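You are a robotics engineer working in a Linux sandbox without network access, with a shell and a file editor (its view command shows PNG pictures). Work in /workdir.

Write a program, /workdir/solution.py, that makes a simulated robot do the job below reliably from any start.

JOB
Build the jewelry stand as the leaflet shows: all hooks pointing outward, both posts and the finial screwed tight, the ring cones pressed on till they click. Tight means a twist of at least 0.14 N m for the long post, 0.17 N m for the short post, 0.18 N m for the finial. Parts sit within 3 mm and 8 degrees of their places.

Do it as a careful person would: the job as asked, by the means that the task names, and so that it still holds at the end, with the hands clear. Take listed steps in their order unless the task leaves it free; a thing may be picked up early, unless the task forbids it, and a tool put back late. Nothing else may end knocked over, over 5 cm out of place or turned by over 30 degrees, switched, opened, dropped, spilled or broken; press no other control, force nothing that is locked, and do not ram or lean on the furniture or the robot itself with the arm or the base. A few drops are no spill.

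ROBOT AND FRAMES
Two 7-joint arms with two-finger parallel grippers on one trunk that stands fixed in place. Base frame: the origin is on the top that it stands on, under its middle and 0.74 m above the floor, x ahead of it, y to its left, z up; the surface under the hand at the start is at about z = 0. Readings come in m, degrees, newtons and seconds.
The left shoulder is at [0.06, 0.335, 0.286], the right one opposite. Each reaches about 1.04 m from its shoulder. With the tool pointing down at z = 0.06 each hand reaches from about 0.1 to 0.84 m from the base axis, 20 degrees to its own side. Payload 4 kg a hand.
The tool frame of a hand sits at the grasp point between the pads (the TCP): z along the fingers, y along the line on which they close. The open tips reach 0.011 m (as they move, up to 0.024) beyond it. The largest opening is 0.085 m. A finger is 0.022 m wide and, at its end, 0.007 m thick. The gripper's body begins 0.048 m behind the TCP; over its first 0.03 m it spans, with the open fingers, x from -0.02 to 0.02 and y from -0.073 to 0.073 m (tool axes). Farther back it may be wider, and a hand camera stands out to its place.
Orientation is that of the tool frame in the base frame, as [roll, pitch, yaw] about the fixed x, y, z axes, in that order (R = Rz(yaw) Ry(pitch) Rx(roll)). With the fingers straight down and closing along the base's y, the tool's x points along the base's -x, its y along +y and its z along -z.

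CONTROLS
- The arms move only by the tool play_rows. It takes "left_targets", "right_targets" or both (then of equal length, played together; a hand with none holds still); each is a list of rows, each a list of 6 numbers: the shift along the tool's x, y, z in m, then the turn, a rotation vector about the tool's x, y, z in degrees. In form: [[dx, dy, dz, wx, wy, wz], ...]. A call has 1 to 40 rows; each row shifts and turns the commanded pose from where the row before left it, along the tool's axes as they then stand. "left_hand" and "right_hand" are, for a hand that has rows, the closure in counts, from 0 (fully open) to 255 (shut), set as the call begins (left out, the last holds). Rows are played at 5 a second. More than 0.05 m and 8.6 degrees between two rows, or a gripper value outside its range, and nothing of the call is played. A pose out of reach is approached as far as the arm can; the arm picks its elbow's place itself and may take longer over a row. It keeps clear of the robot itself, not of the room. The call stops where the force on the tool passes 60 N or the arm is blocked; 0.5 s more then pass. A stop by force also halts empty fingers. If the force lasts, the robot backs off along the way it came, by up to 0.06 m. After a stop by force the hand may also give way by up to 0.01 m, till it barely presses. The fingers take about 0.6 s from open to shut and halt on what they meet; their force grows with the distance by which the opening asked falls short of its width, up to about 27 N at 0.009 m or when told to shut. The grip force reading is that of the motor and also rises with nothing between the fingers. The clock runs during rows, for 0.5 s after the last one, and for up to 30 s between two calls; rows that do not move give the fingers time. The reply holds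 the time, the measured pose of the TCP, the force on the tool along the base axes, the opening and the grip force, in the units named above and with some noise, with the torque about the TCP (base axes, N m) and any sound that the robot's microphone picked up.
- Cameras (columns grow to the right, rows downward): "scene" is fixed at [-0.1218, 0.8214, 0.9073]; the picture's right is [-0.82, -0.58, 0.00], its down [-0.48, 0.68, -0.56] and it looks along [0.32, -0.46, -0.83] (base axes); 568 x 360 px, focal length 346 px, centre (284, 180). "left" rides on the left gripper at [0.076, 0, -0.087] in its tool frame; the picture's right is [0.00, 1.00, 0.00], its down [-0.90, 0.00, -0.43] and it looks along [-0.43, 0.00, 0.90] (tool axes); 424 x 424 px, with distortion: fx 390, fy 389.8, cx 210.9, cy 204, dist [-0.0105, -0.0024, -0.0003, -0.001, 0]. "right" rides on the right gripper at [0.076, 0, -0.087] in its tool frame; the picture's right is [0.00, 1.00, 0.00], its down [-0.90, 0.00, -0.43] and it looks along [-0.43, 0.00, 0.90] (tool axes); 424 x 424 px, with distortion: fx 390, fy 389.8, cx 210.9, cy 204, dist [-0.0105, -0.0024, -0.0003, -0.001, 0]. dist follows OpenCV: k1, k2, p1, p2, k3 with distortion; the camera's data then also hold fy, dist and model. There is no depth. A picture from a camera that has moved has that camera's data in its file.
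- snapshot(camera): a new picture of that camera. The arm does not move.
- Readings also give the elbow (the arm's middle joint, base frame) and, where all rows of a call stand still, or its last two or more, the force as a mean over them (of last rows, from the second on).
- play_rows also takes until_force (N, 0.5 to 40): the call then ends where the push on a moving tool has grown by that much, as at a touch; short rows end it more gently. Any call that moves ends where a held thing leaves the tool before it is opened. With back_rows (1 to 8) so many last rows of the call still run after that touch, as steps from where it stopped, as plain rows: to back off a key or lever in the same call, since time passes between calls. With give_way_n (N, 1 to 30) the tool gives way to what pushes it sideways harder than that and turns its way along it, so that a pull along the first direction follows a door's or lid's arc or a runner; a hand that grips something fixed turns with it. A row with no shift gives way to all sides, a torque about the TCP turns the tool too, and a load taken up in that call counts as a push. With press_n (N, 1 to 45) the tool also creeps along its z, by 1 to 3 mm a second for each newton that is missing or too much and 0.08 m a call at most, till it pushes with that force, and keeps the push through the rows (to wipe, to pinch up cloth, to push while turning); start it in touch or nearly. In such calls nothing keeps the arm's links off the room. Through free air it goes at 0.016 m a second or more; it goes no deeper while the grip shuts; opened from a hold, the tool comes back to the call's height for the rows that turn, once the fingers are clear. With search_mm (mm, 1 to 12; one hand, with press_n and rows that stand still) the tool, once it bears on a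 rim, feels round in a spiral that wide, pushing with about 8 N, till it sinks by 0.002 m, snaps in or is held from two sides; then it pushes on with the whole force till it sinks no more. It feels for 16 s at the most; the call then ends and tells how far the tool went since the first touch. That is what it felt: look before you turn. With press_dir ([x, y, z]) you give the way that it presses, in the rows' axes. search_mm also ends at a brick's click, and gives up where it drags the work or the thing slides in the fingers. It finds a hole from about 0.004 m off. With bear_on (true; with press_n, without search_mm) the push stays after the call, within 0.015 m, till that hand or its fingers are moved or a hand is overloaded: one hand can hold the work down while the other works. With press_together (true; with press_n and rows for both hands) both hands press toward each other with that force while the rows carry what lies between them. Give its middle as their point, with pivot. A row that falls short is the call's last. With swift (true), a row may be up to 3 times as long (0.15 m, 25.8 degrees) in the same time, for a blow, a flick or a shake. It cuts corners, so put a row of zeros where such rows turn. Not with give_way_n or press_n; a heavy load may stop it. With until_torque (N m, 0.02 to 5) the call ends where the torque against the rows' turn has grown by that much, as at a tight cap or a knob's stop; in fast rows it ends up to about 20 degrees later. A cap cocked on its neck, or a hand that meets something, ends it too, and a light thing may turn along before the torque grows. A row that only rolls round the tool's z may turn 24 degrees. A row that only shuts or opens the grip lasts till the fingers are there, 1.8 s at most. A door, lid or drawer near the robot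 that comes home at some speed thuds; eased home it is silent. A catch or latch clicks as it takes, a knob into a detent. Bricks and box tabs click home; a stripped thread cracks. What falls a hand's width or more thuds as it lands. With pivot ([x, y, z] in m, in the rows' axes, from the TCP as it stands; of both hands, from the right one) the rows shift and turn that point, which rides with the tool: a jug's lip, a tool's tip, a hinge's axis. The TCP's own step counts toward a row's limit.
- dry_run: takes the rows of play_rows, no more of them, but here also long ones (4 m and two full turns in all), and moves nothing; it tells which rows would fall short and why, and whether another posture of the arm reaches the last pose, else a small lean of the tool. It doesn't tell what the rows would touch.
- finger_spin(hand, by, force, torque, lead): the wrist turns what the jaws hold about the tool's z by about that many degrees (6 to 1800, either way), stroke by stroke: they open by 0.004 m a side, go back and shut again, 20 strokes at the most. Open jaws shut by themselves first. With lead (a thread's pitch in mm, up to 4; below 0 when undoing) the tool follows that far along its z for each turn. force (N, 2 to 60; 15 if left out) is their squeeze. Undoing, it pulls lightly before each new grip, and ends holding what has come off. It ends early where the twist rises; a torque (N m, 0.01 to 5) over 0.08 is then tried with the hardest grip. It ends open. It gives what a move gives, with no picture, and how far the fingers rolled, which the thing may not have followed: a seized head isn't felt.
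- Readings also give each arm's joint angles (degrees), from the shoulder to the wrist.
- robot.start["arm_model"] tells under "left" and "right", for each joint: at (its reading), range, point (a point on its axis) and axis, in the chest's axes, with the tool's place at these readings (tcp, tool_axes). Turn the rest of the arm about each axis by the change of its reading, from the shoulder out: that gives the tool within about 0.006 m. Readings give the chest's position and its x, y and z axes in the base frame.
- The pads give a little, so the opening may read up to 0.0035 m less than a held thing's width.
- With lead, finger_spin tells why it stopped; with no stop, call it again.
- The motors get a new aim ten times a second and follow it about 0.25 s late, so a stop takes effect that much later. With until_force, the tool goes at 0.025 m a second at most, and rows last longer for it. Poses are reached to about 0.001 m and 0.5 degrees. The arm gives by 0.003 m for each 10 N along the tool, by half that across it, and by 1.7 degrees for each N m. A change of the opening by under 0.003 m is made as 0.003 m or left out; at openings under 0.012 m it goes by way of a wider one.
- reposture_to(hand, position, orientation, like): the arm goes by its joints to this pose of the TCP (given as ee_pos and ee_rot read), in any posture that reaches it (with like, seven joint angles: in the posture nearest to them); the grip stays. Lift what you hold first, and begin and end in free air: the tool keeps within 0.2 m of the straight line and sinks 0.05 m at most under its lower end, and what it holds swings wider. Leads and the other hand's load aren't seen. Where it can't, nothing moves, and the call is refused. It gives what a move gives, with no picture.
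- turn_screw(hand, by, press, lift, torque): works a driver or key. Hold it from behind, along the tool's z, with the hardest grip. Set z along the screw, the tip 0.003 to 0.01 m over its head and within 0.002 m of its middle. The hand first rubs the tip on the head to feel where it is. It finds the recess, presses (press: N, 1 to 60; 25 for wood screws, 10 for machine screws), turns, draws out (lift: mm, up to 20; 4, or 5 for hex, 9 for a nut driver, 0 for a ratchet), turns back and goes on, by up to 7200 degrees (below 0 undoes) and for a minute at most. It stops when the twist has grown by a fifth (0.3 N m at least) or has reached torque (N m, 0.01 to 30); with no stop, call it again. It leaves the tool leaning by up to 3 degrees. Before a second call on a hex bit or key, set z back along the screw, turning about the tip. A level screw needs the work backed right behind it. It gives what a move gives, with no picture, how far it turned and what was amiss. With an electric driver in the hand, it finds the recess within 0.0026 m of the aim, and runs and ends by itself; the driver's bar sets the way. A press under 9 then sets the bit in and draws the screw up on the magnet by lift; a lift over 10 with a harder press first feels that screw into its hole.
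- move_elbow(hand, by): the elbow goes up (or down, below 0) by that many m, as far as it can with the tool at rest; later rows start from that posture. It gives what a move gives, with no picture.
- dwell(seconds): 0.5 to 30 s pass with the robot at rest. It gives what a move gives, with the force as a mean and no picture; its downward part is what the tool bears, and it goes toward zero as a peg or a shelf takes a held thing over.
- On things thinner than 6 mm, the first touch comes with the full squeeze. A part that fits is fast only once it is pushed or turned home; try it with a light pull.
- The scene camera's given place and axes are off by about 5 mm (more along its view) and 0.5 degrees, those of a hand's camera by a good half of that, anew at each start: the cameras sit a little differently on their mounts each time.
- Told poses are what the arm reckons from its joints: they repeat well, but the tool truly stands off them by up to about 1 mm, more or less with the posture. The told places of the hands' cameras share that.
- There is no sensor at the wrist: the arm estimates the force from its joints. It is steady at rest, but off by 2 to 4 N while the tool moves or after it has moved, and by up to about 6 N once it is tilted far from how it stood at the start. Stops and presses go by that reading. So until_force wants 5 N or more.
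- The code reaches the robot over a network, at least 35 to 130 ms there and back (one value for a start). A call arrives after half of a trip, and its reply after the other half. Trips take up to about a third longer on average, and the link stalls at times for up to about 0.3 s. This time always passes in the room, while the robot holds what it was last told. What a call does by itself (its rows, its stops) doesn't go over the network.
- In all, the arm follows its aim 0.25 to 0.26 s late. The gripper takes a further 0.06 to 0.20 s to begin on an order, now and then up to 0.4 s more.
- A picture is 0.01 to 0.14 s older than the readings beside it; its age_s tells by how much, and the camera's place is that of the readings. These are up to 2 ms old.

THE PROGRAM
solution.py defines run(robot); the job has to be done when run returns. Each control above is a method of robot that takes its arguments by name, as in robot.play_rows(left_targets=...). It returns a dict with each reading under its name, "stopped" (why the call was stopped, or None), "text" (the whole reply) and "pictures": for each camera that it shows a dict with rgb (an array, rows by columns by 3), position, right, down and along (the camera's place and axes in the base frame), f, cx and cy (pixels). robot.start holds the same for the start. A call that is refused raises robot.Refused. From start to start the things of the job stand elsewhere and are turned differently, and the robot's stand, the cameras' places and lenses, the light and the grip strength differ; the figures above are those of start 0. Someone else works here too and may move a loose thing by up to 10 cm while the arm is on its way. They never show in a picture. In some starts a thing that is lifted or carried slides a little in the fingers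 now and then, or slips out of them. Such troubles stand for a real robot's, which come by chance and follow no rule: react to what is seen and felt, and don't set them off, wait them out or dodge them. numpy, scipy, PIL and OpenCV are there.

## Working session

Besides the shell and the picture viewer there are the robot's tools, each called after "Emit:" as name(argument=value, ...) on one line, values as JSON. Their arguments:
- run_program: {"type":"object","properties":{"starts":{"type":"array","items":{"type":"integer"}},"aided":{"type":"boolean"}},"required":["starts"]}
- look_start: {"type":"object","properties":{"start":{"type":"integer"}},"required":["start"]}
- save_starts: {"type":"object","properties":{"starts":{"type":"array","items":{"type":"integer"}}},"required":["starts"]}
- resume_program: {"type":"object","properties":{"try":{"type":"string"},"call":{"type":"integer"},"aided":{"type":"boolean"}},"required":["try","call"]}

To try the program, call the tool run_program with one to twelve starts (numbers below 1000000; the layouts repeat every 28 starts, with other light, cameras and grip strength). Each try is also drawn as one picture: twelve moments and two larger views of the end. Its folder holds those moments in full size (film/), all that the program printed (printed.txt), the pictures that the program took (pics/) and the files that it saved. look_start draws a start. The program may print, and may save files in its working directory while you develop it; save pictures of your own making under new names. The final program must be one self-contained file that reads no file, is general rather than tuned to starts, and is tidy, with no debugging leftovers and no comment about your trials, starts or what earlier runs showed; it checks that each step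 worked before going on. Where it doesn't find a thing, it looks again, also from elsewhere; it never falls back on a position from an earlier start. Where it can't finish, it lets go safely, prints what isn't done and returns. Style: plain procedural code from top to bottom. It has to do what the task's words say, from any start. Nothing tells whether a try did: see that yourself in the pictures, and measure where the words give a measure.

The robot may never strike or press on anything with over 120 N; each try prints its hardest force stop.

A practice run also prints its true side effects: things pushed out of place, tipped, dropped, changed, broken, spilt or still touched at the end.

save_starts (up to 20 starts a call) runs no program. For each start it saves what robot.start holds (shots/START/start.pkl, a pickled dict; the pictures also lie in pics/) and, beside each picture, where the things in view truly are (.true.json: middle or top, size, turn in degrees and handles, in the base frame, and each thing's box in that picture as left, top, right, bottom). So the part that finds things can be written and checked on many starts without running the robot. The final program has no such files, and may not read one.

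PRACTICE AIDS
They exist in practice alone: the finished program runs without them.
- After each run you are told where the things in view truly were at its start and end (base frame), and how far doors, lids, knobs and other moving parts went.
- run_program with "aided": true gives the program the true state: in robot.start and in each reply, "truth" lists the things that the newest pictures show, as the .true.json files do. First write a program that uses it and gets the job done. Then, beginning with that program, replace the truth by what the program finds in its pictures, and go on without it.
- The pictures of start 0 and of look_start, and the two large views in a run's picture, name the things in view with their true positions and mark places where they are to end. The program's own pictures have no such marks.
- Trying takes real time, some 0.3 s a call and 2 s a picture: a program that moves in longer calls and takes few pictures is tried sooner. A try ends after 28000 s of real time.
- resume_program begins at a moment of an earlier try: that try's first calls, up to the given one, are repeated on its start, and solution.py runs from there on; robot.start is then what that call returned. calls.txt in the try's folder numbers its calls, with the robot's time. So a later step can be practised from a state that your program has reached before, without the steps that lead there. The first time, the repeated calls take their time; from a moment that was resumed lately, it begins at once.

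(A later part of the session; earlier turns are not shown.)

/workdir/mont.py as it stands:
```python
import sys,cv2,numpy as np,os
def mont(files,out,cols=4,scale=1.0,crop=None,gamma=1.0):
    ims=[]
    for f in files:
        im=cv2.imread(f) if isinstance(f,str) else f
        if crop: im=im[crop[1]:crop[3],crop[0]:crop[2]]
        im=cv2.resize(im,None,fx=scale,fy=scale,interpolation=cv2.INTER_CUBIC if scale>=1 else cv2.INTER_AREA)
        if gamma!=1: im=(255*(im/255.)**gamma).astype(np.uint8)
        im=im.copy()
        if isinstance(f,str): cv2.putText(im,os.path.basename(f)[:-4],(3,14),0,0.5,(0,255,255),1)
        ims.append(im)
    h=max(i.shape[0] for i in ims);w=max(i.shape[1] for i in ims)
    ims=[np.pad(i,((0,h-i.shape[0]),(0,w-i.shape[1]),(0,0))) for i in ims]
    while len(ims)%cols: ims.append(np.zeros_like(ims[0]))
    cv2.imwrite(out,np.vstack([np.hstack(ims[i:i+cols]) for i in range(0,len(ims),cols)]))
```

```bash
cd /workdir && cat src/h_grasps.py; cat src/k_run.py
```

```text
# ---------------------------------------------------------------- grasps and plans

GAPE, KNOB_GAPE, SKEW_GAPE = 0.010, 0.021, 0.018
HOVER = 0.06
REGRIP_COST = 600
LEAST_ROOM, SQUEEZE = 0.001, -0.003
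OPEN_HAND = hand_shape(OPEN)


def grasps_at(tip, back, closing, width, fits, cost=0, gape=GAPE):
    """Both ways to take a part with the finger tips' middle at a point (in mm) and the hand lying back along a direction."""
    width, back = width / 1000, np.array(back, float)
    tools = [make_pose(np.array(tip) / 1000 + tip_reach(width) * back, np.array([np.cross(y, -back), y, -back]).T)
             for y in (np.array(closing, float), -np.array(closing, float))]
    return [{"tool": tool, "width": width, "fits": fits, "cost": cost, "gape": gape, "shape": hand_shape(width + gape),
             "may skew": False, "lengthwise": False} for tool in tools]


def sin_cos(degrees):
    return np.sin(np.radians(degrees)), np.cos(np.radians(degrees))


def pad_dip(lean):
    """How far, in mm, a leaning pad's corner lies below the middle of its tip."""
    sin, cos = sin_cos(abs(lean))
    return 5.75 * sin + 5.3 * (1 - cos)


def grasps_from_above(height, width, yaws=(0,), gape=GAPE):
    found = []
    for lean in (0, 15, -15, 30, -30):
        sin, cos = sin_cos(lean)
        for yaw in yaws:
            axes = turn("z", yaw)[:3, :3]
            found += grasps_at(axes @ [6 * sin, 0, height + pad_dip(lean)], axes @ [-sin, 0, cos], axes[:, 1], width, True, 4 * abs(lean), gape)
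    return found


def round_grasps(radius, height, tilt=90, most_slant=0):
    """From the top for fitting; aslant to stand the part up or to shift it."""
    found = grasps_at((0, 0, max(2.8, height - 2)), (0, 0, 1), (0, 1, 0), 2 * radius, True)
    for slant in (20, 38, 45, 52, 70, 130, 110, 90):
        sin, cos = sin_cos(slant)
        tip = (min(6, radius - 2.5 - pad_dip(90 - slant) + (tilt - 90) / 10), 0, max(height, pad_dip(slant) + 2.5))
        found += grasps_at(tip, (-sin, 0, cos), (0, 1, 0), 2 * radius, slant <= most_slant, 900 * (slant <= most_slant))
    return [grasp | {"may skew": True} for grasp in found]


def side_grasps(kind, *places):
    """Where something lies close beside a round part, it is shifted by some other place, given by height and radius."""
    found, rest = [], RESTS[kind][1]
    for height, radius in places:
        along, _, above = 1000 * apply(rest, [0, 0, height / 1000])
        for lean in (0, 25, -25):
            sin, cos = sin_cos(lean)
            found += grasps_at((along, 0, max(above - 5, 2.5 + pad_dip(lean))), (sin, 0, cos), (0, 1, 0), 2 * radius, False, 500)
    return [grasp | {"tool": inverse(rest) @ grasp["tool"]} for grasp in found]


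def end_grasps(kind):
    """Where there is no room beside a lying round part, it is shifted by its two ends."""
    rest, found = RESTS[kind][1], []
    along = 1000 * np.vstack(placed(SHAPE[kind], rest))[:, 0]
    for lean in (0, 20, -20, 35, -35):
        sin, cos = sin_cos(lean)
        tip = ((along.min() + along.max()) / 2, -7 * np.sign(lean), (0.2 if kind == "cone" else 4) + pad_dip(lean))
        found += grasps_at(tip, (0, sin, cos), (1, 0, 0), np.ptp(along), False, 400)
    return [grasp | {"tool": inverse(rest) @ grasp["tool"]} for grasp in found]


def hook_grasps():
    """A lying hook is taken aslant by its block, clear of its rod, so that a quarter turn stands it up in the hand."""
    found = []
    for side in (1, -1):
        for slant in (45, 52, 38, 0, 20, -20, -45, 58, -58):
            sin, cos = sin_cos(slant)
            cost = 2 * abs(slant - 45) * (slant > 30) + 300 * (abs(slant) > 55)
            found += grasps_at((0, side * 2.8 * cos, 9.6 + 2.8 * sin), (0, side * cos, sin), (1, 0, 0), 14, 30 < slant < 55, cost)
        for slant in (0, 25, -25):
            sin, cos = sin_cos(slant)
            found += grasps_at((0, side * (pad_dip(slant) + 2), 2), (0, side * cos, sin), (1, 0, 0), 14, False, 250)
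        for lean in (0, 25, -25, 45, -45, 58, -58):
            sin, cos = sin_cos(lean)
            tip, cost = (-2 * sin, side * (pad_dip(lean) - 4), 3.1), 30 + 4 * max(0, abs(lean) - 25)
            found += grasps_at(tip, (sin, side * cos, 0), (0, 0, 1), 29.8, False, cost, KNOB_GAPE if lean > 50 else GAPE)
    for lean in (0, 20, -20, 45, -45):
        sin, cos = sin_cos(lean)
        found += grasps_at((-2 * sin, 0, 5 + pad_dip(lean)), (sin, 0, cos), (0, 1, 0), 14, True, abs(lean) + 4 * max(0, abs(lean) - 20))
    return found


def toppled_hook_grasps():
    """A hook may also lie on the back of its block, with its rod in the air; jaws that take it by its ends have to pass the rod's knob."""
    found = []
    for lean in (45, 35, 20, 0, -20, -45):
        sin, cos = sin_cos(lean)
        found += grasps_at((pad_dip(lean) - 4.5, 0, 9 - 4 * sin), (cos, 0, sin), (0, 1, 0), 14, lean > 30, 350 - lean)
    for side in (1, -1):
        sin, cos = sin_cos(45)
        found += grasps_at((0.9, 0.9 * side, 3.1), (cos, side * sin, 0), (0, 0, 1), 29.8, False, 300, KNOB_GAPE)
    return found


def mirror_grasps():
    """A mirror that has fallen over is taken aslant across its rim."""
    found = grasps_from_above(54, 8)
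    for side in (1, -1):
        for slant in (45, 35, 55):
            sin, cos = sin_cos(slant)
            found += grasps_at((0, side * (pad_dip(slant) - 2.3), 50 - 6 * sin), (0, side * cos, sin), (1, 0, 0), 63.7, True, 300 + 4 * abs(slant - 45))
    return found


GRASPS = {
    "mirror": mirror_grasps(),
    "dish": grasps_from_above(10, 54.6),
    "cone": side_grasps("cone", (33, 10)) + end_grasps("cone") + round_grasps(12, 0, 101, 20),
    "long post": side_grasps("long post", (8, 12.4), (25, 12.4), (68, 12.4)) + round_grasps(12.4, 48),
    "short post": side_grasps("short post", (2, 12.4), (38, 12.4), (62, 3.9)) + end_grasps("short post") + round_grasps(12.4, 20),
    "finial": side_grasps("finial", (29, 9.9)) + end_grasps("finial") + round_grasps(13.3, 0),
    "six-way hub": grasps_from_above(14, 26, (0, 30, 60, 90, 120, 150), 0.007),
    "four-way hub": grasps_from_above(14, 26, (0, 45, 90, 135), 0.007),
    "long hook": hook_grasps() + toppled_hook_grasps(),
    "short hook": hook_grasps() + toppled_hook_grasps(),
}


def backed(tools, grasp, height=HOVER):
    """The way to and from a grasp: straight up or, to get under the stand's hooks, along the fingers."""
    return tools @ shift(z=-1.7 * height) if grasp["lengthwise"] else raised(tools, height)


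def alike(kind, pose, step=20):
    """The poses that a part cannot be told from."""
    if kind in ROUND and is_upright(pose):
        return [pose @ turn("z", yaw) for yaw in range(0, 360, step)]
    return [pose]


def skewed(thing, angle):
    """The pose that a lying part takes when jaws close on it askew."""
    pivot = shift(*(middle_of(thing) if thing["kind"] in HOOKS else apply(thing["pose"], GRASPS[thing["kind"]][-1]["tool"][:3, 3])))
    return pivot @ turn("z", angle) @ inverse(pivot) @ thing["pose"]


def free_spots(thing):
    """Roomy places on the table, near the part or near the slab, where a part can be put down for a new grip."""
    cells, points = grid(0.02, 0), obstacles(without=thing)
    cells = cells[(inside(cells, state["edges"]) > 0.09) & (FEET.query(cells[:, :2])[0] > 0.19)]
    room, from_post = cKDTree(points[points[:, 2] < 0.15, :2]).query(cells[:, :2])[0], np.linalg.norm(cells - state["slab"]["pose"][:3, 3], axis=1)
    room[from_post < 0.18] = 0
    detour = np.linalg.norm(cells - middle_of(thing), axis=1) + from_post + 4 * np.maximum(0.22 - leeway(cells), 0)
    merit = np.where(room > (0.075 if "hub" in thing["kind"] or "long" in thing["kind"] else 0.05), np.minimum(room, 0.09) - 0.1 * detour, -9)
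    left, right = [np.abs(np.linalg.norm(cells[:, :2] - SHOULDER[hand][:2], axis=1) - 0.46) < 0.22 for hand in HANDS]
    spots = []
    for zone in [left & right] * 8 + [left & ~right, right & ~left] * 5:
        if merit[zone].max(initial=-9) > -9:
            spots.append(cells[zone][np.argmax(merit[zone])])
            merit[np.linalg.norm(cells - spots[-1], axis=1) < 0.09] = -9
    return spots


def way_stations(thing):
    """The poses in which a part can rest between two grips, in groups of poses that are alike."""
    kind, stations = thing["kind"], []
    for spot in [] if thing["fitted"] else free_spots(thing):
        for rest in STEADY_RESTS[kind]:
            yaws = [0] if kind in ROUND and is_upright(rest) else range(0, 2 * PERIOD[kind] if "hub" in kind else 360, 30)
            stations += [alike(kind, shift(*spot) @ turn("z", yaw) @ rest, 30) for yaw in yaws]
    return stations


def reach_costs(hand, grasp, poses):
    """For a grasp on a part at many poses: how awkward it is for the arm, and its postures there and above."""
    tools = poses @ grasp["tool"]
    costs, joints = np.full(len(tools), np.inf), np.zeros((len(tools), 2, 7), np.float32)
    chosen = np.flatnonzero((tools[:, 2, 2] < -0.42) & (np.abs(tools[:, 2, 1]) < 0.56))
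    chosen = chosen[floor_room(tools[chosen], grasp["shape"]) > 0.002]
    for failed_hand, failed in state["failed"]:
        if failed_hand == hand:
            chosen = chosen[np.abs((tools[chosen] - failed) * [1, 1, 1, 15]).max((1, 2), initial=0) > 0.25]
    if len(chosen):
        down, above = solve_arm(hand, tools[chosen]), solve_arm(hand, backed(tools[chosen], grasp))
        bend, roll, pitch, spin = np.abs(down[..., 3:]).transpose(2, 0, 1)
        awkward = 0.3 * (roll + spin) + 5 * np.maximum(25 - pitch, 0) + 2 * np.maximum(roll - 90, 0) + 8 * np.maximum(np.abs(bend - 92) - 43, 0)
        awkward += 10 * np.maximum(np.maximum(roll, spin) - 155, 0) + 15 * np.maximum(pitch - 103, 0)
        awkward += 1000 * np.abs(tools[chosen, 2, 1:2])
        awkward = np.where(np.abs(above - down).max(2) < 40, awkward, np.inf)
        costs[chosen] = awkward.min(1)
        joints[chosen] = np.stack([down, above], 2)[np.arange(len(chosen)), awkward.argmin(1)]
    return costs, joints


def room_cost(hand, shape, joints, points, least):
    """What the lack of room at a grasp costs."""
    room = posture_clearance(hand, joints[0], shape, points)
    if room < least or posture_clearance(hand, joints[1], OPEN_HAND, points) < 0.003:
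        return np.inf
    return 20000 * max(0, 0.008 - room) + 200000 * max(0, LEAST_ROOM - room)


def can_draw_out(kind, pose, grasp, shape, points):
    loaded = hand_shape(grasp["width"], placed(SHAPE[kind], inverse(grasp["tool"])))
    return all(clearance(backed(pose @ grasp["tool"], grasp, height), solids, points) > 0
               for height in np.linspace(0.006, HOVER, 8) for solids in (shape, loaded))


def cheapest_chain(costs, grasp_costs):
    """From costs by station and hold: the pairs of them that lead from the first station to the last, or None."""
    ahead, onward = [costs[-1] + grasp_costs], []
    for _ in range(3):
        onward.append((costs[1:-1] + ahead[-1]).min(1) + REGRIP_COST)
        ahead.append(np.minimum(ahead[0], (costs[1:-1] + onward[-1][:, None]).min(0, initial=np.inf) + grasp_costs))
    chain, station = [], 0
    for level in (3, 2, 1, 0):
        hold = np.argmin(costs[station] + ahead[level])
        if np.isinf(costs[station, hold] + ahead[level][hold]):
            return None
        if ahead[0][hold] <= ahead[level][hold]:
            return chain + [(station, hold), (len(costs) - 1, hold)]
        chain += [(station, hold), (1 + np.argmin(costs[1:-1, hold] + onward[level - 1]), hold)]
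        station = chain[-1][0]


def plan(thing, goals=None, least=LEAST_ROOM):
    """The picks and places, in turn, that bring a part to one of the goal poses (or any free spot) with few grips; or None."""
    kind, points = thing["kind"], {hand: with_other_arm(obstacles(without=thing), hand) for hand in HANDS}
    holds = [(hand, grasp) for hand in HANDS for grasp in GRASPS[kind]]
    if least == SQUEEZE:
        holds += [(hand, grasp | {"lengthwise": True, "cost": grasp["cost"] + 300, "may skew": grasp["may skew"] or kind in HOOKS, "fits": False})
                  for hand, grasp in holds]
    skews = (15, -15, 30, -30) if kind in ROUND + HOOKS and not is_upright(thing["pose"]) else ()
    stations = [alike(kind, thing["pose"]) + [skewed(thing, angle) for angle in skews], *way_stations(thing)]
    stations.append([pose for goal in goals for pose in alike(kind, goal)] if goals else sum(stations[1:], []) or [thing["pose"]])
    poses, firsts = np.concatenate(stations), np.cumsum([0] + [len(station) for station in stations])
    if thing is state["held"]:
        holds.append((thing["hand"], thing["grasp"] | {"tool": inverse(thing["grip"]), "lengthwise": False}))
    costs, joints = [np.stack(table, 1) for table in zip(*[reach_costs(hand, grasp, poses) for hand, grasp in holds])]
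    costs[firsts[-2]:, [bool(goals) and not grasp["fits"] for _, grasp in holds]] = np.inf
    costs[1:1 + len(skews)] += 200 + 10 * np.abs(skews).reshape(-1, 1) + [0 if grasp["may skew"] else np.inf for _, grasp in holds]
    costs[:firsts[1]] += [80 * (OTHER[hand] not in state["parked"]) for hand, _ in holds]
    costs += 60 * np.linalg.norm(poses[:, :3, 3] - thing["pose"][:3, 3], axis=1, keepdims=True)
    checked = np.zeros(costs.shape, bool)
    if thing is state["held"]:
        costs[:firsts[1]], costs[0, -1], checked[0, -1] = np.inf, 0, True
    while chain := cheapest_chain(np.minimum.reduceat(costs, firsts[:-1]), np.array([grasp["cost"] for _, grasp in holds])):
        steps = [(firsts[station] + np.argmin(costs[firsts[station]:firsts[station + 1], hold]), hold) for station, hold in chain]
        if all(checked[step] for step in steps):
            return [{"hand": holds[hold][0], "grasp": holds[hold][1], "pose": poses[row], "joints": joints[row, hold, 1].astype(float),
                     "skew": (0, *skews)[row] if row <= len(skews) else 0, "cost": costs[row, hold], "least": least} for row, hold in steps]
        for row, hold in steps:
            if not checked[row, hold]:
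                hand, grasp = holds[hold]
                shape = hand_shape(grasp["width"] + GAPE + SKEW_GAPE) if 0 < row <= len(skews) else grasp["shape"]
                costs[row, hold] += room_cost(hand, shape, joints[row, hold], points[hand], least if row < firsts[1] else LEAST_ROOM)
                if grasp["lengthwise"] and not can_draw_out(kind, poses[row], grasp, shape, points[hand]):
                    costs[row, hold] = np.inf
                checked[row, hold] = True
    return None


# ---------------------------------------------------------------- the whole job

def unfinished():
    return [kind for kind in STEPS if len(fitted(kind)) < COUNT[kind]]


def inspect_stand():
    """Makes sure that no part has been knocked out of its seat since it was fitted."""
    for kinds in (["mirror", "dish"], ["cone"], ["long hook"], ["short hook"]):
        check_fitted(fitted(*kinds), np.mean([middle_of(part) for part in fitted(*kinds)], 0))


def build():
    """Works through the leaflet's steps in their order, and gives up at one that takes too many tries."""
    tries = dict.fromkeys(STEPS, 0)
    while state["knocks"] < 3:
        kind = (unfinished() or STEPS[-1:])[0]
        tries[kind] += 1
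        if tries[kind] > 50 + 15 * COUNT[kind]:
            raise Trouble(f"no way was found to fit the {kind}")
        checkpoint(kind)
        try:
            if not unfinished():
                return inspect_stand()
            advance(kind)
        except Trouble as trouble:
            note("TROUBLE", trouble)
            tries[kind] += 3
    raise Trouble("the arms keep meeting something that was not seen")


def leave():
    """Sets down what is still held and takes both hands away from the stand."""
    for attempt in range(6):
        try:
            if state["held"] and attempt < 3:
                deliver(None)
            elif state["held"]:
                put_down_here()
            for hand in HANDS:
                park(hand)
            return
        except Trouble as trouble:
            print(f"While leaving: {trouble}.")


def run(robot):
    try:
        survey(begin(robot))
        build()
    except Trouble as trouble:
        print(f"Stopped: {trouble}.")
    leave()
    faults = [f"{COUNT[kind] - len(fitted(kind))} x {kind} not fitted" for kind in unfinished()]
    faults += [f"{part['kind']} not tight" for part in fitted(*SCREWED) if part.get("twist", 0) < 0.2]
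    faults += ["a cone did not click" for cone in fitted("cone") if not cone.get("clicked")]
    print("Not done: " + ", ".join(faults) + "." if faults else "The stand is built.")
```

```bash
cd /workdir && cat src/e_motion.py; grep -n "mirror" src/a_base.py src/b_shapes.py src/c_pictures.py src/d_room.py src/f_finding.py src/g_survey.py; cat b.sh; cat pm.py
```

```text
# ---------------------------------------------------------------- moving

class Trouble(Exception):
    """A step did not go as planned."""


class Blocked(Trouble):
    """The arm cannot get to a place this way."""


def tool_pose(hand):
    reading = state["reading"]
    return make_pose(reading[hand + "_ee_pos"], Rotation.from_euler("xyz", reading[hand + "_ee_rot"], degrees=True).as_matrix())


def joints_of(hand):
    return np.array(state["reading"][hand + "_joint angles"]) * JOINT_SIGN[hand]


def opening(hand):
    return state["reading"][hand + "_gripper_width"]


def call(control, **arguments):
    """Runs one of the robot's controls, and notes sounds and the loss of a held part."""
    try:
        reply = state["reading"] = getattr(state["robot"], control)(**arguments)
    except state["robot"].Refused as refusal:
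        raise Blocked(f"{control} was refused: {refusal}") from refusal
    state["heard"] += str(reply.get("heard", ""))
    held = state["held"]
    if held and opening(held["hand"]) < 0.002:
        state["held"], held["pose"] = None, tool_pose(held["hand"]) @ held["grip"]
        forget(held)
        open_jaws(held["hand"])
        raise Trouble(f"the {held['kind']} slipped out of the fingers")
    if held and "left the" in str(reply["stopped"]):
        call("dwell", seconds=0.5)
        held.update(width=opening(held["hand"]), grasp=held["grasp"] | {"fits": False})
        raise Trouble(f"the {held['kind']} slipped and hangs in the fingers")
    return reply


def play(hand, rows, width=None, **options):
    if width is not None:
        options[hand + "_hand"] = int(np.clip(round(255 * (1 - width / OPEN)), 0, 255))
    return call("play_rows", **{hand + "_targets": rows}, **options)


def set_jaws(hand, width):
    play(hand, [STILL], width)


def open_jaws(hand):
    if opening(hand) < OPEN - 0.002:
        set_jaws(hand, OPEN)


def move(hand, *poses, step=0.04, **options):
    """Moves the tool in straight lines through some poses."""
    start, rows = tool_pose(hand), []
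    for goal in poses:
        distance, angle = gap(start, goal)
        count = int(np.ceil(max(distance / step, angle / 7, 1)))
        spin = Rotation.from_matrix(start[:3, :3].T @ goal[:3, :3]).as_rotvec() / count
        for i in range(count):
            axes = start[:3, :3] @ Rotation.from_rotvec(i * spin).as_matrix()
            rows.append([float(value) for value in (*(axes.T @ (goal[:3, 3] - start[:3, 3]) / count), *np.degrees(spin))])
        start = goal
    for first in range(0, len(rows), 40):
        if play(hand, rows[first:first + 40], **options)["stopped"]:
            break
    return state["reading"]


def raised(pose, height):
    return shift(z=height) @ pose


def carried_shape(hand):
    held = state["held"]
    return hand_shape(opening(hand), placed(SHAPE[held["kind"]], held["grip"]) if held and held["hand"] == hand else ())


def effort(hand, joints):
    """How much it takes to get to a posture, in degrees of the joint that has farthest to go."""
    return np.abs(joints - joints_of(hand)).max() + 80 * (OTHER[hand] not in state["parked"])


def higher(hand, joints, height, position=None):
    """A posture like a given one, with the tool some height above where it is, or above some position."""
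    tool = arm_chain(hand, joints)[2]
    options = postures(hand, raised(tool if position is None else make_pose(position, tool[:3, :3]), height), room=2)
    return min(options, key=lambda option: np.abs(option - joints).max(), default=joints)


def line(start, end):
    return np.linspace(start, end, int(np.abs(end - start).max() / 3) + 3)


def grown_way(hand, start, goal, is_clear):
    """The stops on a way between two postures, found by growing a tree of retraced, upward and random moves from each; or None."""
    trees = [[[start]], [[goal]]]
    low, high = [min(start[0], goal[0]) - 30, -25, 0, 20, -160, -108, -160], [max(start[0], goal[0]) + 30, 70, 0, 135, 160, 108, 160]

    def grow(tree, target, most):
        branch = min(tree, key=lambda stops: np.abs((stops[-1] - target) * [3, 3, 0, 2, 1, 2, 0.5]).sum())
        steps = list(takewhile(is_clear, line(branch[-1], target)[1:most]))
        tree += [branch + steps[-1:]] * bool(steps)
        return branch + steps[-1:]

    for stop in state["trail"][hand][:-9:-1]:
        grow(trees[0], stop, None)
    for tree, end in zip(trees, (start, goal)):
        for height in np.arange(0.06, 0.45, 0.06):
            grow(tree, higher(hand, end, height), None)
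    for side, boldness in [(0, 1), (1, 1), (0, 0.2), (1, 0.2)] * 300:
        known_stop = trees[side][RANDOM.integers(len(trees[side]))][-1]
        first = grow(trees[side], known_stop + boldness * (RANDOM.uniform(low, high) - known_stop), 16)
        second = grow(trees[1 - side], first[-1], None)
        if np.allclose(first[-1], second[-1]):
            stops, way = (first + second[-2::-1])[::1 - 2 * side], [start]
            while len(stops) > 1:
                stops = stops[next(i for i in range(len(stops) - 1, 0, -1) if i == 1 or all(map(is_clear, line(stops[0], stops[i])[1:]))):]
                way.append(stops[0])
            return way[1:-1]
    return None


def routes(hand, goal):
    """Series of postures by which the arm gets to a goal posture without touching anything.

    The low and roomy ones come first, and those that keep a held part well away from the table's edges."""
    start, shape, points = joints_of(hand), carried_shape(hand), with_other_arm(obstacles(), hand, joints_of(OTHER[hand]))
    at_ends = [(end, posture_clearance(hand, end, shape, points)) for end in (start, goal)]
    ends = np.array([arm_chain(hand, joints)[2][:3, 3] for joints in (start, goal)])

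    def folded(joints, lean, bend):
        return np.array([joints[0], lean, 0, bend, 0, 170 - lean - bend, joints[6]])

    def is_clear(joints, needed, brim):
        needed = min(needed, *[room - 0.003 + 0.001 * np.abs(joints - end).max() for end, room in at_ends])
        over_table = not state["held"] or leeway(arm_chain(hand, joints)[2][None, :3, 3])[0] > min(brim, leeway(ends).min() - 0.02)
        return over_table and freedom(joints) > min(13, freedom(start) - 2) and posture_clearance(hand, joints, shape, points) >= needed

    def along_line(height, stops, bow):
        parts = np.arange(1, stops + 1) / (stops + 1)
        aside = bow * np.cross(ends[1] - ends[0], [0, 0, 1])
        return [higher(hand, start + part * (goal - start), height, ends[0] + part * (ends[1] - ends[0]) + np.sin(np.pi * part) * aside) for part in parts]

    def legs(way):
        return [line(a, b) for a, b in zip([start, *way], [*way, goal])]

    def pieces(way):
        return [joints for leg in legs(way) if np.ptp(leg, axis=0).max() > 0.1 for joints in straight_pieces(hand, leg)]

    low = [[]] + [along_line(height, stops, bow) for height in (0.015, 0.05) for stops in (1, 3) for bow in (0, 0.25, -0.25)]
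    ways = [[higher(hand, (start + goal) / 2, height)] for height in (0.04, 0.12)] + [along_line(0.12, stops, 0) for stops in (1, 3)]
    for height in (0.08, 0.16, 0.26):
        first, last = higher(hand, start, height), higher(hand, goal, height)
        ways += [[first], [last], [first, last], [first, higher(hand, (first + last) / 2, height, ends.mean(0)), last]]
    for lean, bend in ((20, 85), (0, 85), (-20, 100)):
        middle = [folded(start, lean, bend), folded(goal, lean, bend)]
        ways += [middle[:1], middle[1:], middle, [higher(hand, start, 0.12), *middle, higher(hand, goal, 0.12)]]
    for brim, least in [(0.12, 0.014), (0.02, 0.014), (-0.1, 0.008)] * bool(state["held"]) + [(-1, 0.008)]:
        for needed, group in ((0.02, low), (0.012, low), (0.02, ways), (least, ways)):
            for way in group:
                samples = np.vstack([leg[1:] for leg in legs(way)])
                if all(is_clear(joints, needed, brim) for offset in range(4) for joints in samples[offset::4]):
                    yield pieces(way)
        for needed, rise_by in ((0.02, 0.15), (0.014, 0.3), (least, 0.5)):
            floor, ceiling = min(ends[:, 2].min() - 0.005, 0.1), ends[:, 2].max() + rise_by
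            way = grown_way(hand, start, goal, lambda joints: floor < arm_chain(hand, joints)[2][2, 3] < ceiling and is_clear(joints, needed, brim))
            note("GROWN", brim, needed, way and len(way))
            if way is not None:
                yield pieces(way)


def straight_pieces(hand, leg):
    """Splits a series of postures where the tool would swing wide or dip; gives the end of each piece."""
    path = np.array([arm_chain(hand, joints)[2][:3, 3] for joints in leg])
    swing = np.linalg.norm(path - np.linspace(path[0], path[-1], len(path)), axis=1).max()
    if len(leg) < 4 or (swing < 0.16 and path[:, 2].min() > path[[0, -1], 2].min() - 0.03):
        return [leg[-1]]
    return straight_pieces(hand, leg[:len(leg) // 2 + 1]) + straight_pieces(hand, leg[len(leg) // 2:])


def go_to_posture(hand, joints, splits=3):
    """Moves the arm by its joints; a move that the robot refuses as a whole is made in halves."""
    tool = arm_chain(hand, joints)[2]
    try:
        call("reposture_to", hand=hand, position=tool[:3, 3].tolist(), like=(joints * JOINT_SIGN[hand]).tolist(),
             orientation=Rotation.from_matrix(tool[:3, :3]).as_euler("xyz", degrees=True).tolist())
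    except Blocked:
        if not splits:
            raise
        go_to_posture(hand, (joints_of(hand) + joints) / 2, splits - 1)
        go_to_posture(hand, joints, splits - 1)
    distance, angle = gap(tool, tool_pose(hand))
    if distance > 0.01 or angle > 3:
        state["knocks"] += "force" in str(state["reading"]["stopped"])
        raise Blocked(f"the {hand} arm did not arrive: {state['reading']['stopped']}")


def travel(hand, goal):
    """Takes the arm to a posture; where a way fails, it tries another."""
    for attempt in range(3):
        way = next(islice(routes(hand, goal), 2 * attempt, None), None)
        if way is None:
            break
        try:
            for joints in way:
                state["trail"][hand].append(joints_of(hand))
                go_to_posture(hand, joints)
            return
        except Blocked as trouble:
            note("travel", trouble)
    raise Blocked(f"the {hand} arm finds no clear way")


def rest_posture(hand, swing, spin):
    return np.array([np.sign(SHOULDER[hand][1]) * swing, 0, 0, 70, 0, 100, np.clip(spin, -90, 90)])


def park(hand):
    """Raises an arm out of the other one's way."""
    if hand in state["parked"]:
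        return
    shape, points = hand_shape(OPEN), obstacles()
    options = [rest_posture(hand, swing, joints_of(hand)[6]) for swing in (60, 40, 20, 0)]
    state["rest"][hand] = max(options, key=lambda joints: posture_clearance(hand, joints, shape, points))
    travel(hand, state["rest"][hand])
    state["parked"].add(hand)


def use(hand):
    park(OTHER[hand])
    state["parked"].discard(hand)


def look(hand):
    view, held = make_view(hand, state["robot"].snapshot(camera=hand)["pictures"][hand], opening(hand)), state["held"]
    if held:
        held["pose"] = view["tool"] @ held["grip"]
    return view
src/b_shapes.py:40:def mirror():
src/b_shapes.py:51:    "mirror": mirror(),
src/b_shapes.py:68:MIDDLE = {kind: SHAPE[kind][0].mean(0) for kind in SHAPE} | {"mirror": np.array([0, 0, 0.05])}
src/b_shapes.py:71:PERIOD = dict.fromkeys(SHAPE, 360) | {"slab": 180, "mirror": 180, "six-way hub": 60, "four-way hub": 90}
src/b_shapes.py:87:RESTS["mirror"] = [np.eye(4), resting("mirror", turn("x", 90))]
src/b_shapes.py:88:STEADY_RESTS = RESTS | {"mirror": RESTS["mirror"][1:], "long hook": RESTS["long hook"][:4], "short hook": RESTS["short hook"][:3]}
src/f_finding.py:67:    """Fits a part to some views, each with its usable pixels: by colour, and metal also by sharp edges, as it mirrors what is round it."""
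#!/bin/bash
# b.sh test-file 'python lines appended'
cd /workdir; ./build.sh src/DEV.py src/T_$1.py; shift; for l in "$@"; do echo "$l" >> solution.py; done
import sys,glob,os
from mont import mont
run,a,b=sys.argv[1],int(sys.argv[2]),int(sys.argv[3])
snaps=[int(l.split()[0]) for l in open(f'runs/{run}/calls.txt') if 'snapshot' in l]
fs=sorted(glob.glob(f'runs/{run}/pics/*.png'),key=lambda f:int(os.path.basename(f).split('_')[0]))[3:]
sel=[(n,f) for n,f in zip(snaps,fs) if a<=n<=b]
print(len(snaps),len(fs),[(n,os.path.basename(f)) for n,f in sel])
mont([f for n,f in sel],'tmp/m.png',int(sys.argv[4]) if len(sys.argv)>4 else 4,float(sys.argv[5]) if len(sys.argv)>5 else .9,gamma=.8)
```

```bash
cd /workdir && ls runs | tail -30; ls runs/063_start2810; ls runs/063_start2810/pics | head -40; head -70 runs/063_start2810/calls.txt | cut -c1-160; cat runs/063_start2810/printed.txt
```

```text
056_start2154
056_start2155
060_start2130
060_start2151
060_start2213
060_start2214
060_start2220
060_start2224
060_start2229
060_start2233
060_start2236
060_start2237
060_start3014
060_start4023
061_start2130
062_start2130
063_start2800
063_start2801
063_start2802
063_start2803
063_start2804
063_start2805
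063_start2806
063_start2807
063_start2808
063_start2809
063_start2810
063_start2811
064_start2802
064_start2810
calls.txt
film
film.png
pics
printed.txt
solution.py
000_left.json
000_left.png
000_right.json
000_right.png
000_scene.json
000_scene.png
005_left.json
005_left.png
007_left.json
007_left.png
010_left.json
010_left.png
012_left.json
012_left.png
015_left.json
015_left.png
019_left.json
019_left.png
022_left.json
022_left.png
025_left.json
025_left.png
027_left.json
027_left.png
029_left.json
029_left.png
035_right.json
035_right.png
037_right.json
037_right.png
040_right.json
040_right.png
044_right.json
044_right.png
046_right.json
046_right.png
049_right.json
049_right.png
052_right.json
052_right.png
1 5.7 s reposture_to
2 13.8 s reposture_to
3 13.9 s snapshot
4 16.4 s reposture_to
5 16.6 s snapshot
6 19.1 s reposture_to
7 19.2 s snapshot
8 24.0 s reposture_to
9 24.1 s snapshot
10 26.7 s reposture_to
11 26.8 s snapshot
12 31.8 s reposture_to
13 36.3 s reposture_to
14 36.5 s snapshot
15 39.4 s reposture_to
16 39.5 s snapshot
17 45.1 s reposture_to
18 45.2 s snapshot
19 46.6 s play_rows
20 46.7 s snapshot
21 48.0 s play_rows
22 48.2 s snapshot
23 49.8 s play_rows
24 52.8 s reposture_to
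25 58.2 s reposture_to
26 58.4 s snapshot
27 61.4 s reposture_to
28 61.5 s snapshot
29 66.3 s reposture_to
30 66.4 s snapshot
31 70.4 s reposture_to
32 74.0 s reposture_to
33 74.1 s snapshot
34 77.7 s reposture_to
35 77.8 s snapshot
36 83.3 s reposture_to
37 83.4 s snapshot
38 88.3 s reposture_to
39 88.4 s snapshot
40 89.7 s play_rows
41 89.9 s snapshot
42 91.2 s play_rows
43 91.3 s snapshot
44 92.9 s play_rows
45 128.0 s reposture_to
46 132.5 s reposture_to
47 132.6 s snapshot
48 137.1 s play_rows
49 139.3 s play_rows
50 140.6 s play_rows
51 143.6 s play_rows
52 146.2 s reposture_to
53 148.3 s reposture_to
54 148.4 s snapshot
55 151.9 s play_rows
56 153.7 s play_rows
57 154.9 s play_rows
58 156.8 s play_rows
59 159.9 s reposture_to
60 161.8 s reposture_to
61 163.0 s play_rows
62 163.1 s snapshot
63 166.4 s play_rows
64 168.6 s play_rows
65 169.8 s play_rows
66 172.8 s play_rows
67 174.7 s reposture_to
68 174.8 s snapshot
69 176.2 s play_rows
70 177.7 s play_rows
At the dish: the stand does not look as expected.
At the long hook: there was no way to fit a long hook.
At the long hook: there was no way to fit a long hook.
At the short hook: the short hook does not look as expected.
At the short hook: the short hook does not look as expected.
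At the short hook: there was no way to fit a short hook.
At the short hook: the left arm finds no clear way.
At the short hook: there was no way to fit a short hook.
At the short hook: there was no way to fit a short hook.
At the finial: the finial does not look as expected.
The stand is built.
```

```bash
cd /workdir && sed -n 70,135p runs/063_start2810/calls.txt | awk '{printf "%s:%s:%s  ", $1,$2,$4}'; echo; python pm.py 063_start2810 60 125 4 .8
```

```text
70:177.7:play_rows  71:181.4:play_rows  72:182.6:play_rows  73:184.4:play_rows  74:185.8:play_rows  75:186.0:snapshot  76:188.9:reposture_to  77:189.0:snapshot  78:193.8:reposture_to  79:197.9:reposture_to  80:202.8:reposture_to  81:202.9:snapshot  82:208.2:play_rows  83:210.5:play_rows  84:212.0:play_rows  85:215.0:play_rows  86:217.0:reposture_to  87:218.6:reposture_to  88:220.1:reposture_to  89:221.8:reposture_to  90:221.9:snapshot  91:223.7:play_rows  92:225.1:play_rows  93:228.2:play_rows  94:229.6:play_rows  95:231.4:play_rows  96:232.5:play_rows  97:232.6:snapshot  98:236.3:reposture_to  99:236.4:snapshot  100:251.9:reposture_to  101:253.9:reposture_to  102:254.1:snapshot  103:257.2:play_rows  104:259.4:play_rows  105:260.6:play_rows  106:263.7:play_rows  107:269.2:reposture_to  108:272.9:reposture_to  109:273.0:snapshot  110:276.4:play_rows  111:278.0:play_rows  112:279.0:play_rows  113:280.8:play_rows  114:283.8:reposture_to  115:286.1:reposture_to  116:289.1:reposture_to  117:291.6:reposture_to  118:293.0:play_rows  119:293.1:snapshot  120:295.1:play_rows  121:297.3:play_rows  122:298.3:play_rows  123:301.3:play_rows  124:305.8:reposture_to  125:308.9:reposture_to  126:311.3:reposture_to  127:313.6:reposture_to  128:313.7:snapshot  129:317.5:play_rows  130:319.1:play_rows  131:320.1:play_rows  132:321.9:play_rows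  133:324.2:reposture_to  134:325.8:reposture_to  135:327.4:reposture_to  
162 162 [(62, '079_right.png'), (68, '087_right.png'), (75, '095_right.png'), (77, '097_right.png'), (81, '102_left.png'), (90, '113_left.png'), (97, '121_left.png'), (99, '123_left.png'), (102, '127_left.png'), (109, '135_left.png'), (119, '146_left.png')]
```

View /workdir/tmp/m.png

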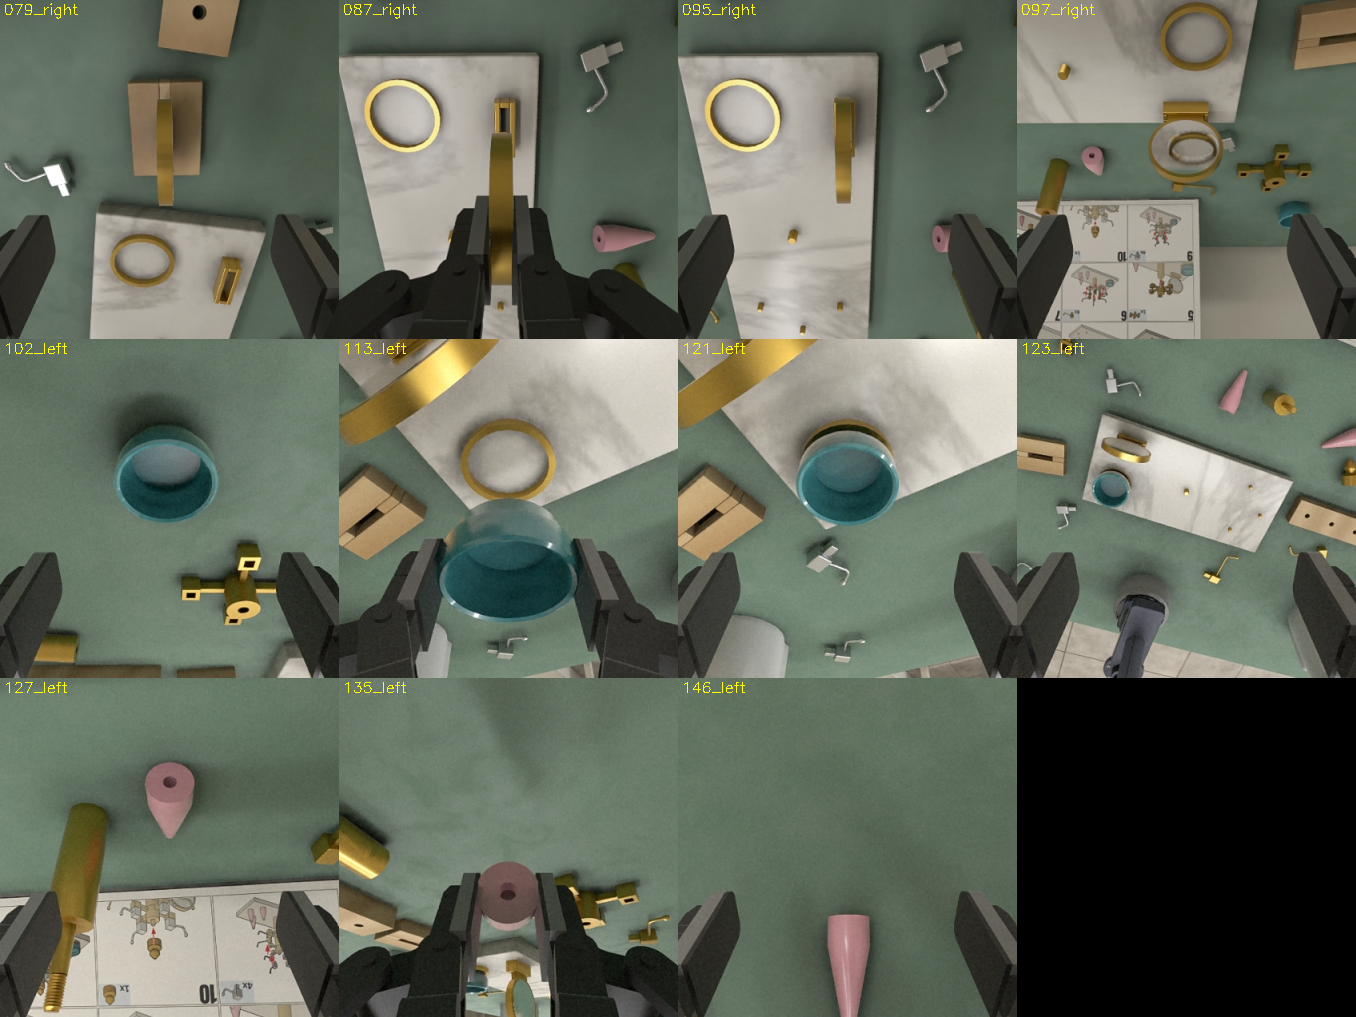

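```bash
cd /workdir && sed -n 1,130p src/b_shapes.py | sed -n 20,95p; ls runs/063_start2810/film; n=$(wc -l < runs/063_start2810/calls.txt); python pm.py 063_start2810 $((n-30)) $n 3 1.0
```

```text
def hook(bend):
    body = np.vstack([block(-7, 7, -6, 6, 1, 17), block(-6, 6, -7, 7, 1, 17), block(-6, 6, -6, 6, 0, 18)])
    knob = lathe((19.2, 0.9), (20.6, 2.05), (23.6, 2.05), (25, 0.9), at=(bend + 6.8, 0), sides=8)
    path = [(7, 9.65), (bend - 2.4, 6.3), (bend + 1.3, 8.6), (bend + 6.8, 22.1)]
    return [body, block(-3.3, 3.3, -3.3, 3.3, -11.7, 0), *[wire(start, end, 1.25) for start, end in zip(path, path[1:])], knob]


HOOK_BLOCK = block(-6.7, 6.7, -6.7, 6.7, 0.3, 17.7)


def hub(ways):
    arm = [block(12, 33, -2.8, 2.8, 2.5, 8.7), block(32.65, 47.35, -7.35, 7.35, 0, 13)]
    return [lathe((0, 13), (26, 13))] + [apply(turn("z", 360 * i / ways), solid) for i in range(ways) for solid in arm]


def post(length):
    return [lathe((0, 12.5), (length, 12.5)), lathe((length, 3.88), (length + 38, 3.88))]


def mirror():
    rim = [np.vstack([apply(turn("y", a), block(29.5, 32, -4, 4, 0, 0)) for a in (angle, angle + 15)]) + [0, 0, 0.05]
           for angle in range(0, 360, 15)]
    return rim + [block(-17, 17, -3, 3, 14, 20)]


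SLAB_TOP = 0.018
PEGS = [(125, 0), (90, 40), (90, -40)]
RING, SLOT = (-108, -28), (-100, 46)
SHAPE = {
    "slab": [block(-150, 150, -70, 70, 0, 17.5)],
    "mirror": mirror(),
    "dish": [lathe((0, 21.6), (8, 24.4), (26, 27.3), sides=32)],
    "cone": [lathe((0, 12), (15.5, 12), (54, 3.8), (57.6, 2.5))],
    "long post": post(70),
    "short post": post(40),
    "finial": [lathe((0, 13.3), (16, 13.3)), lathe((16, 9.9), (19.8, 6)), lathe((19.8, 6), (25.8, 9.9), (30.2, 8.3), (38.3, 1.7))],
    "six-way hub": hub(6),
    "four-way hub": hub(4),
    "long hook": hook(50),
    "short hook": hook(30),
}
FITTINGS = [lathe((18, 3.7), (30, 3.7)), lathe((18, 27), (24, 27), at=RING, sides=32),
            block(SLOT[0] - 20.5, SLOT[0] + 20.5, SLOT[1] - 7, SLOT[1] + 7, 18, 32),
            *[lathe((18, 2.75), (25, 2.75), at=peg, sides=12) for peg in PEGS]]
LEAFLET = [np.array([[x, y, z] for x, z in ((0, 0), (152, 260), (162, 260), (192, 0)) for y in (-216, 216)]) / 1000]
COUNT = dict.fromkeys(SHAPE, 1) | {"cone": 3, "long hook": 6, "short hook": 4}
COLOUR = dict.fromkeys(SHAPE, "metal") | {"slab": "marble", "dish": "teal", "cone": "pink"}
MIDDLE = {kind: SHAPE[kind][0].mean(0) for kind in SHAPE} | {"mirror": np.array([0, 0, 0.05])}
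HOOKS = ("long hook", "short hook")
ROUND = ("dish", "cone", "long post", "short post", "finial")
PERIOD = dict.fromkeys(SHAPE, 360) | {"slab": 180, "mirror": 180, "six-way hub": 60, "four-way hub": 90}
LEAST_AREA = dict.fromkeys(SHAPE, 250) | {"slab": 15000, "dish": 700, "six-way hub": 1000, "four-way hub": 800, "long hook": 130, "short hook": 130}


def resting(kind, attitude=np.eye(4)):
    """The pose in which a part with this attitude lies on the table, with its main body over the origin."""
    solids = [apply(attitude, solid) for solid in SHAPE[kind]]
    middle = apply(attitude, MIDDLE[kind])
    return shift(-middle[0], -middle[1], -np.vstack(solids)[:, 2].min()) @ attitude


RESTS = {kind: [resting(kind)] for kind in SHAPE}
for name, tilt in (("cone", 101), ("long post", 90), ("short post", 90), ("finial", 90)):
    RESTS[name].append(resting(name, turn("y", tilt)))
for name, tilt, upside_down in (("long hook", 20, 173.6), ("short hook", 32, 170.7)):
    RESTS[name] = [resting(name, attitude) for attitude in (turn("x", 90), turn("x", -90), turn("y", -90), turn("y", tilt), turn("y", upside_down))]
RESTS["mirror"] = [np.eye(4), resting("mirror", turn("x", 90))]
STEADY_RESTS = RESTS | {"mirror": RESTS["mirror"][1:], "long hook": RESTS["long hook"][:4], "short hook": RESTS["short hook"][:3]}


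def placed(solids, pose):
    return [apply(pose, solid) for solid in solids]


def skin(solids, spacing):
00_0s.png
01_53s.png
02_146s.png
03_269s.png
04_418s.png
05_644s.png
06_944s.png
07_1164s.png
08_1437s.png
09_1874s.png
10_2308s.png
11_2739s.png
162 162 [(934, '1007_right.png'), (936, '1009_right.png'), (938, '1011_right.png'), (940, '1013_right.png'), (942, '1016_right.png'), (945, '1019_right.png'), (947, '1021_right.png'), (949, '1023_right.png'), (951, '1025_right.png')]
```

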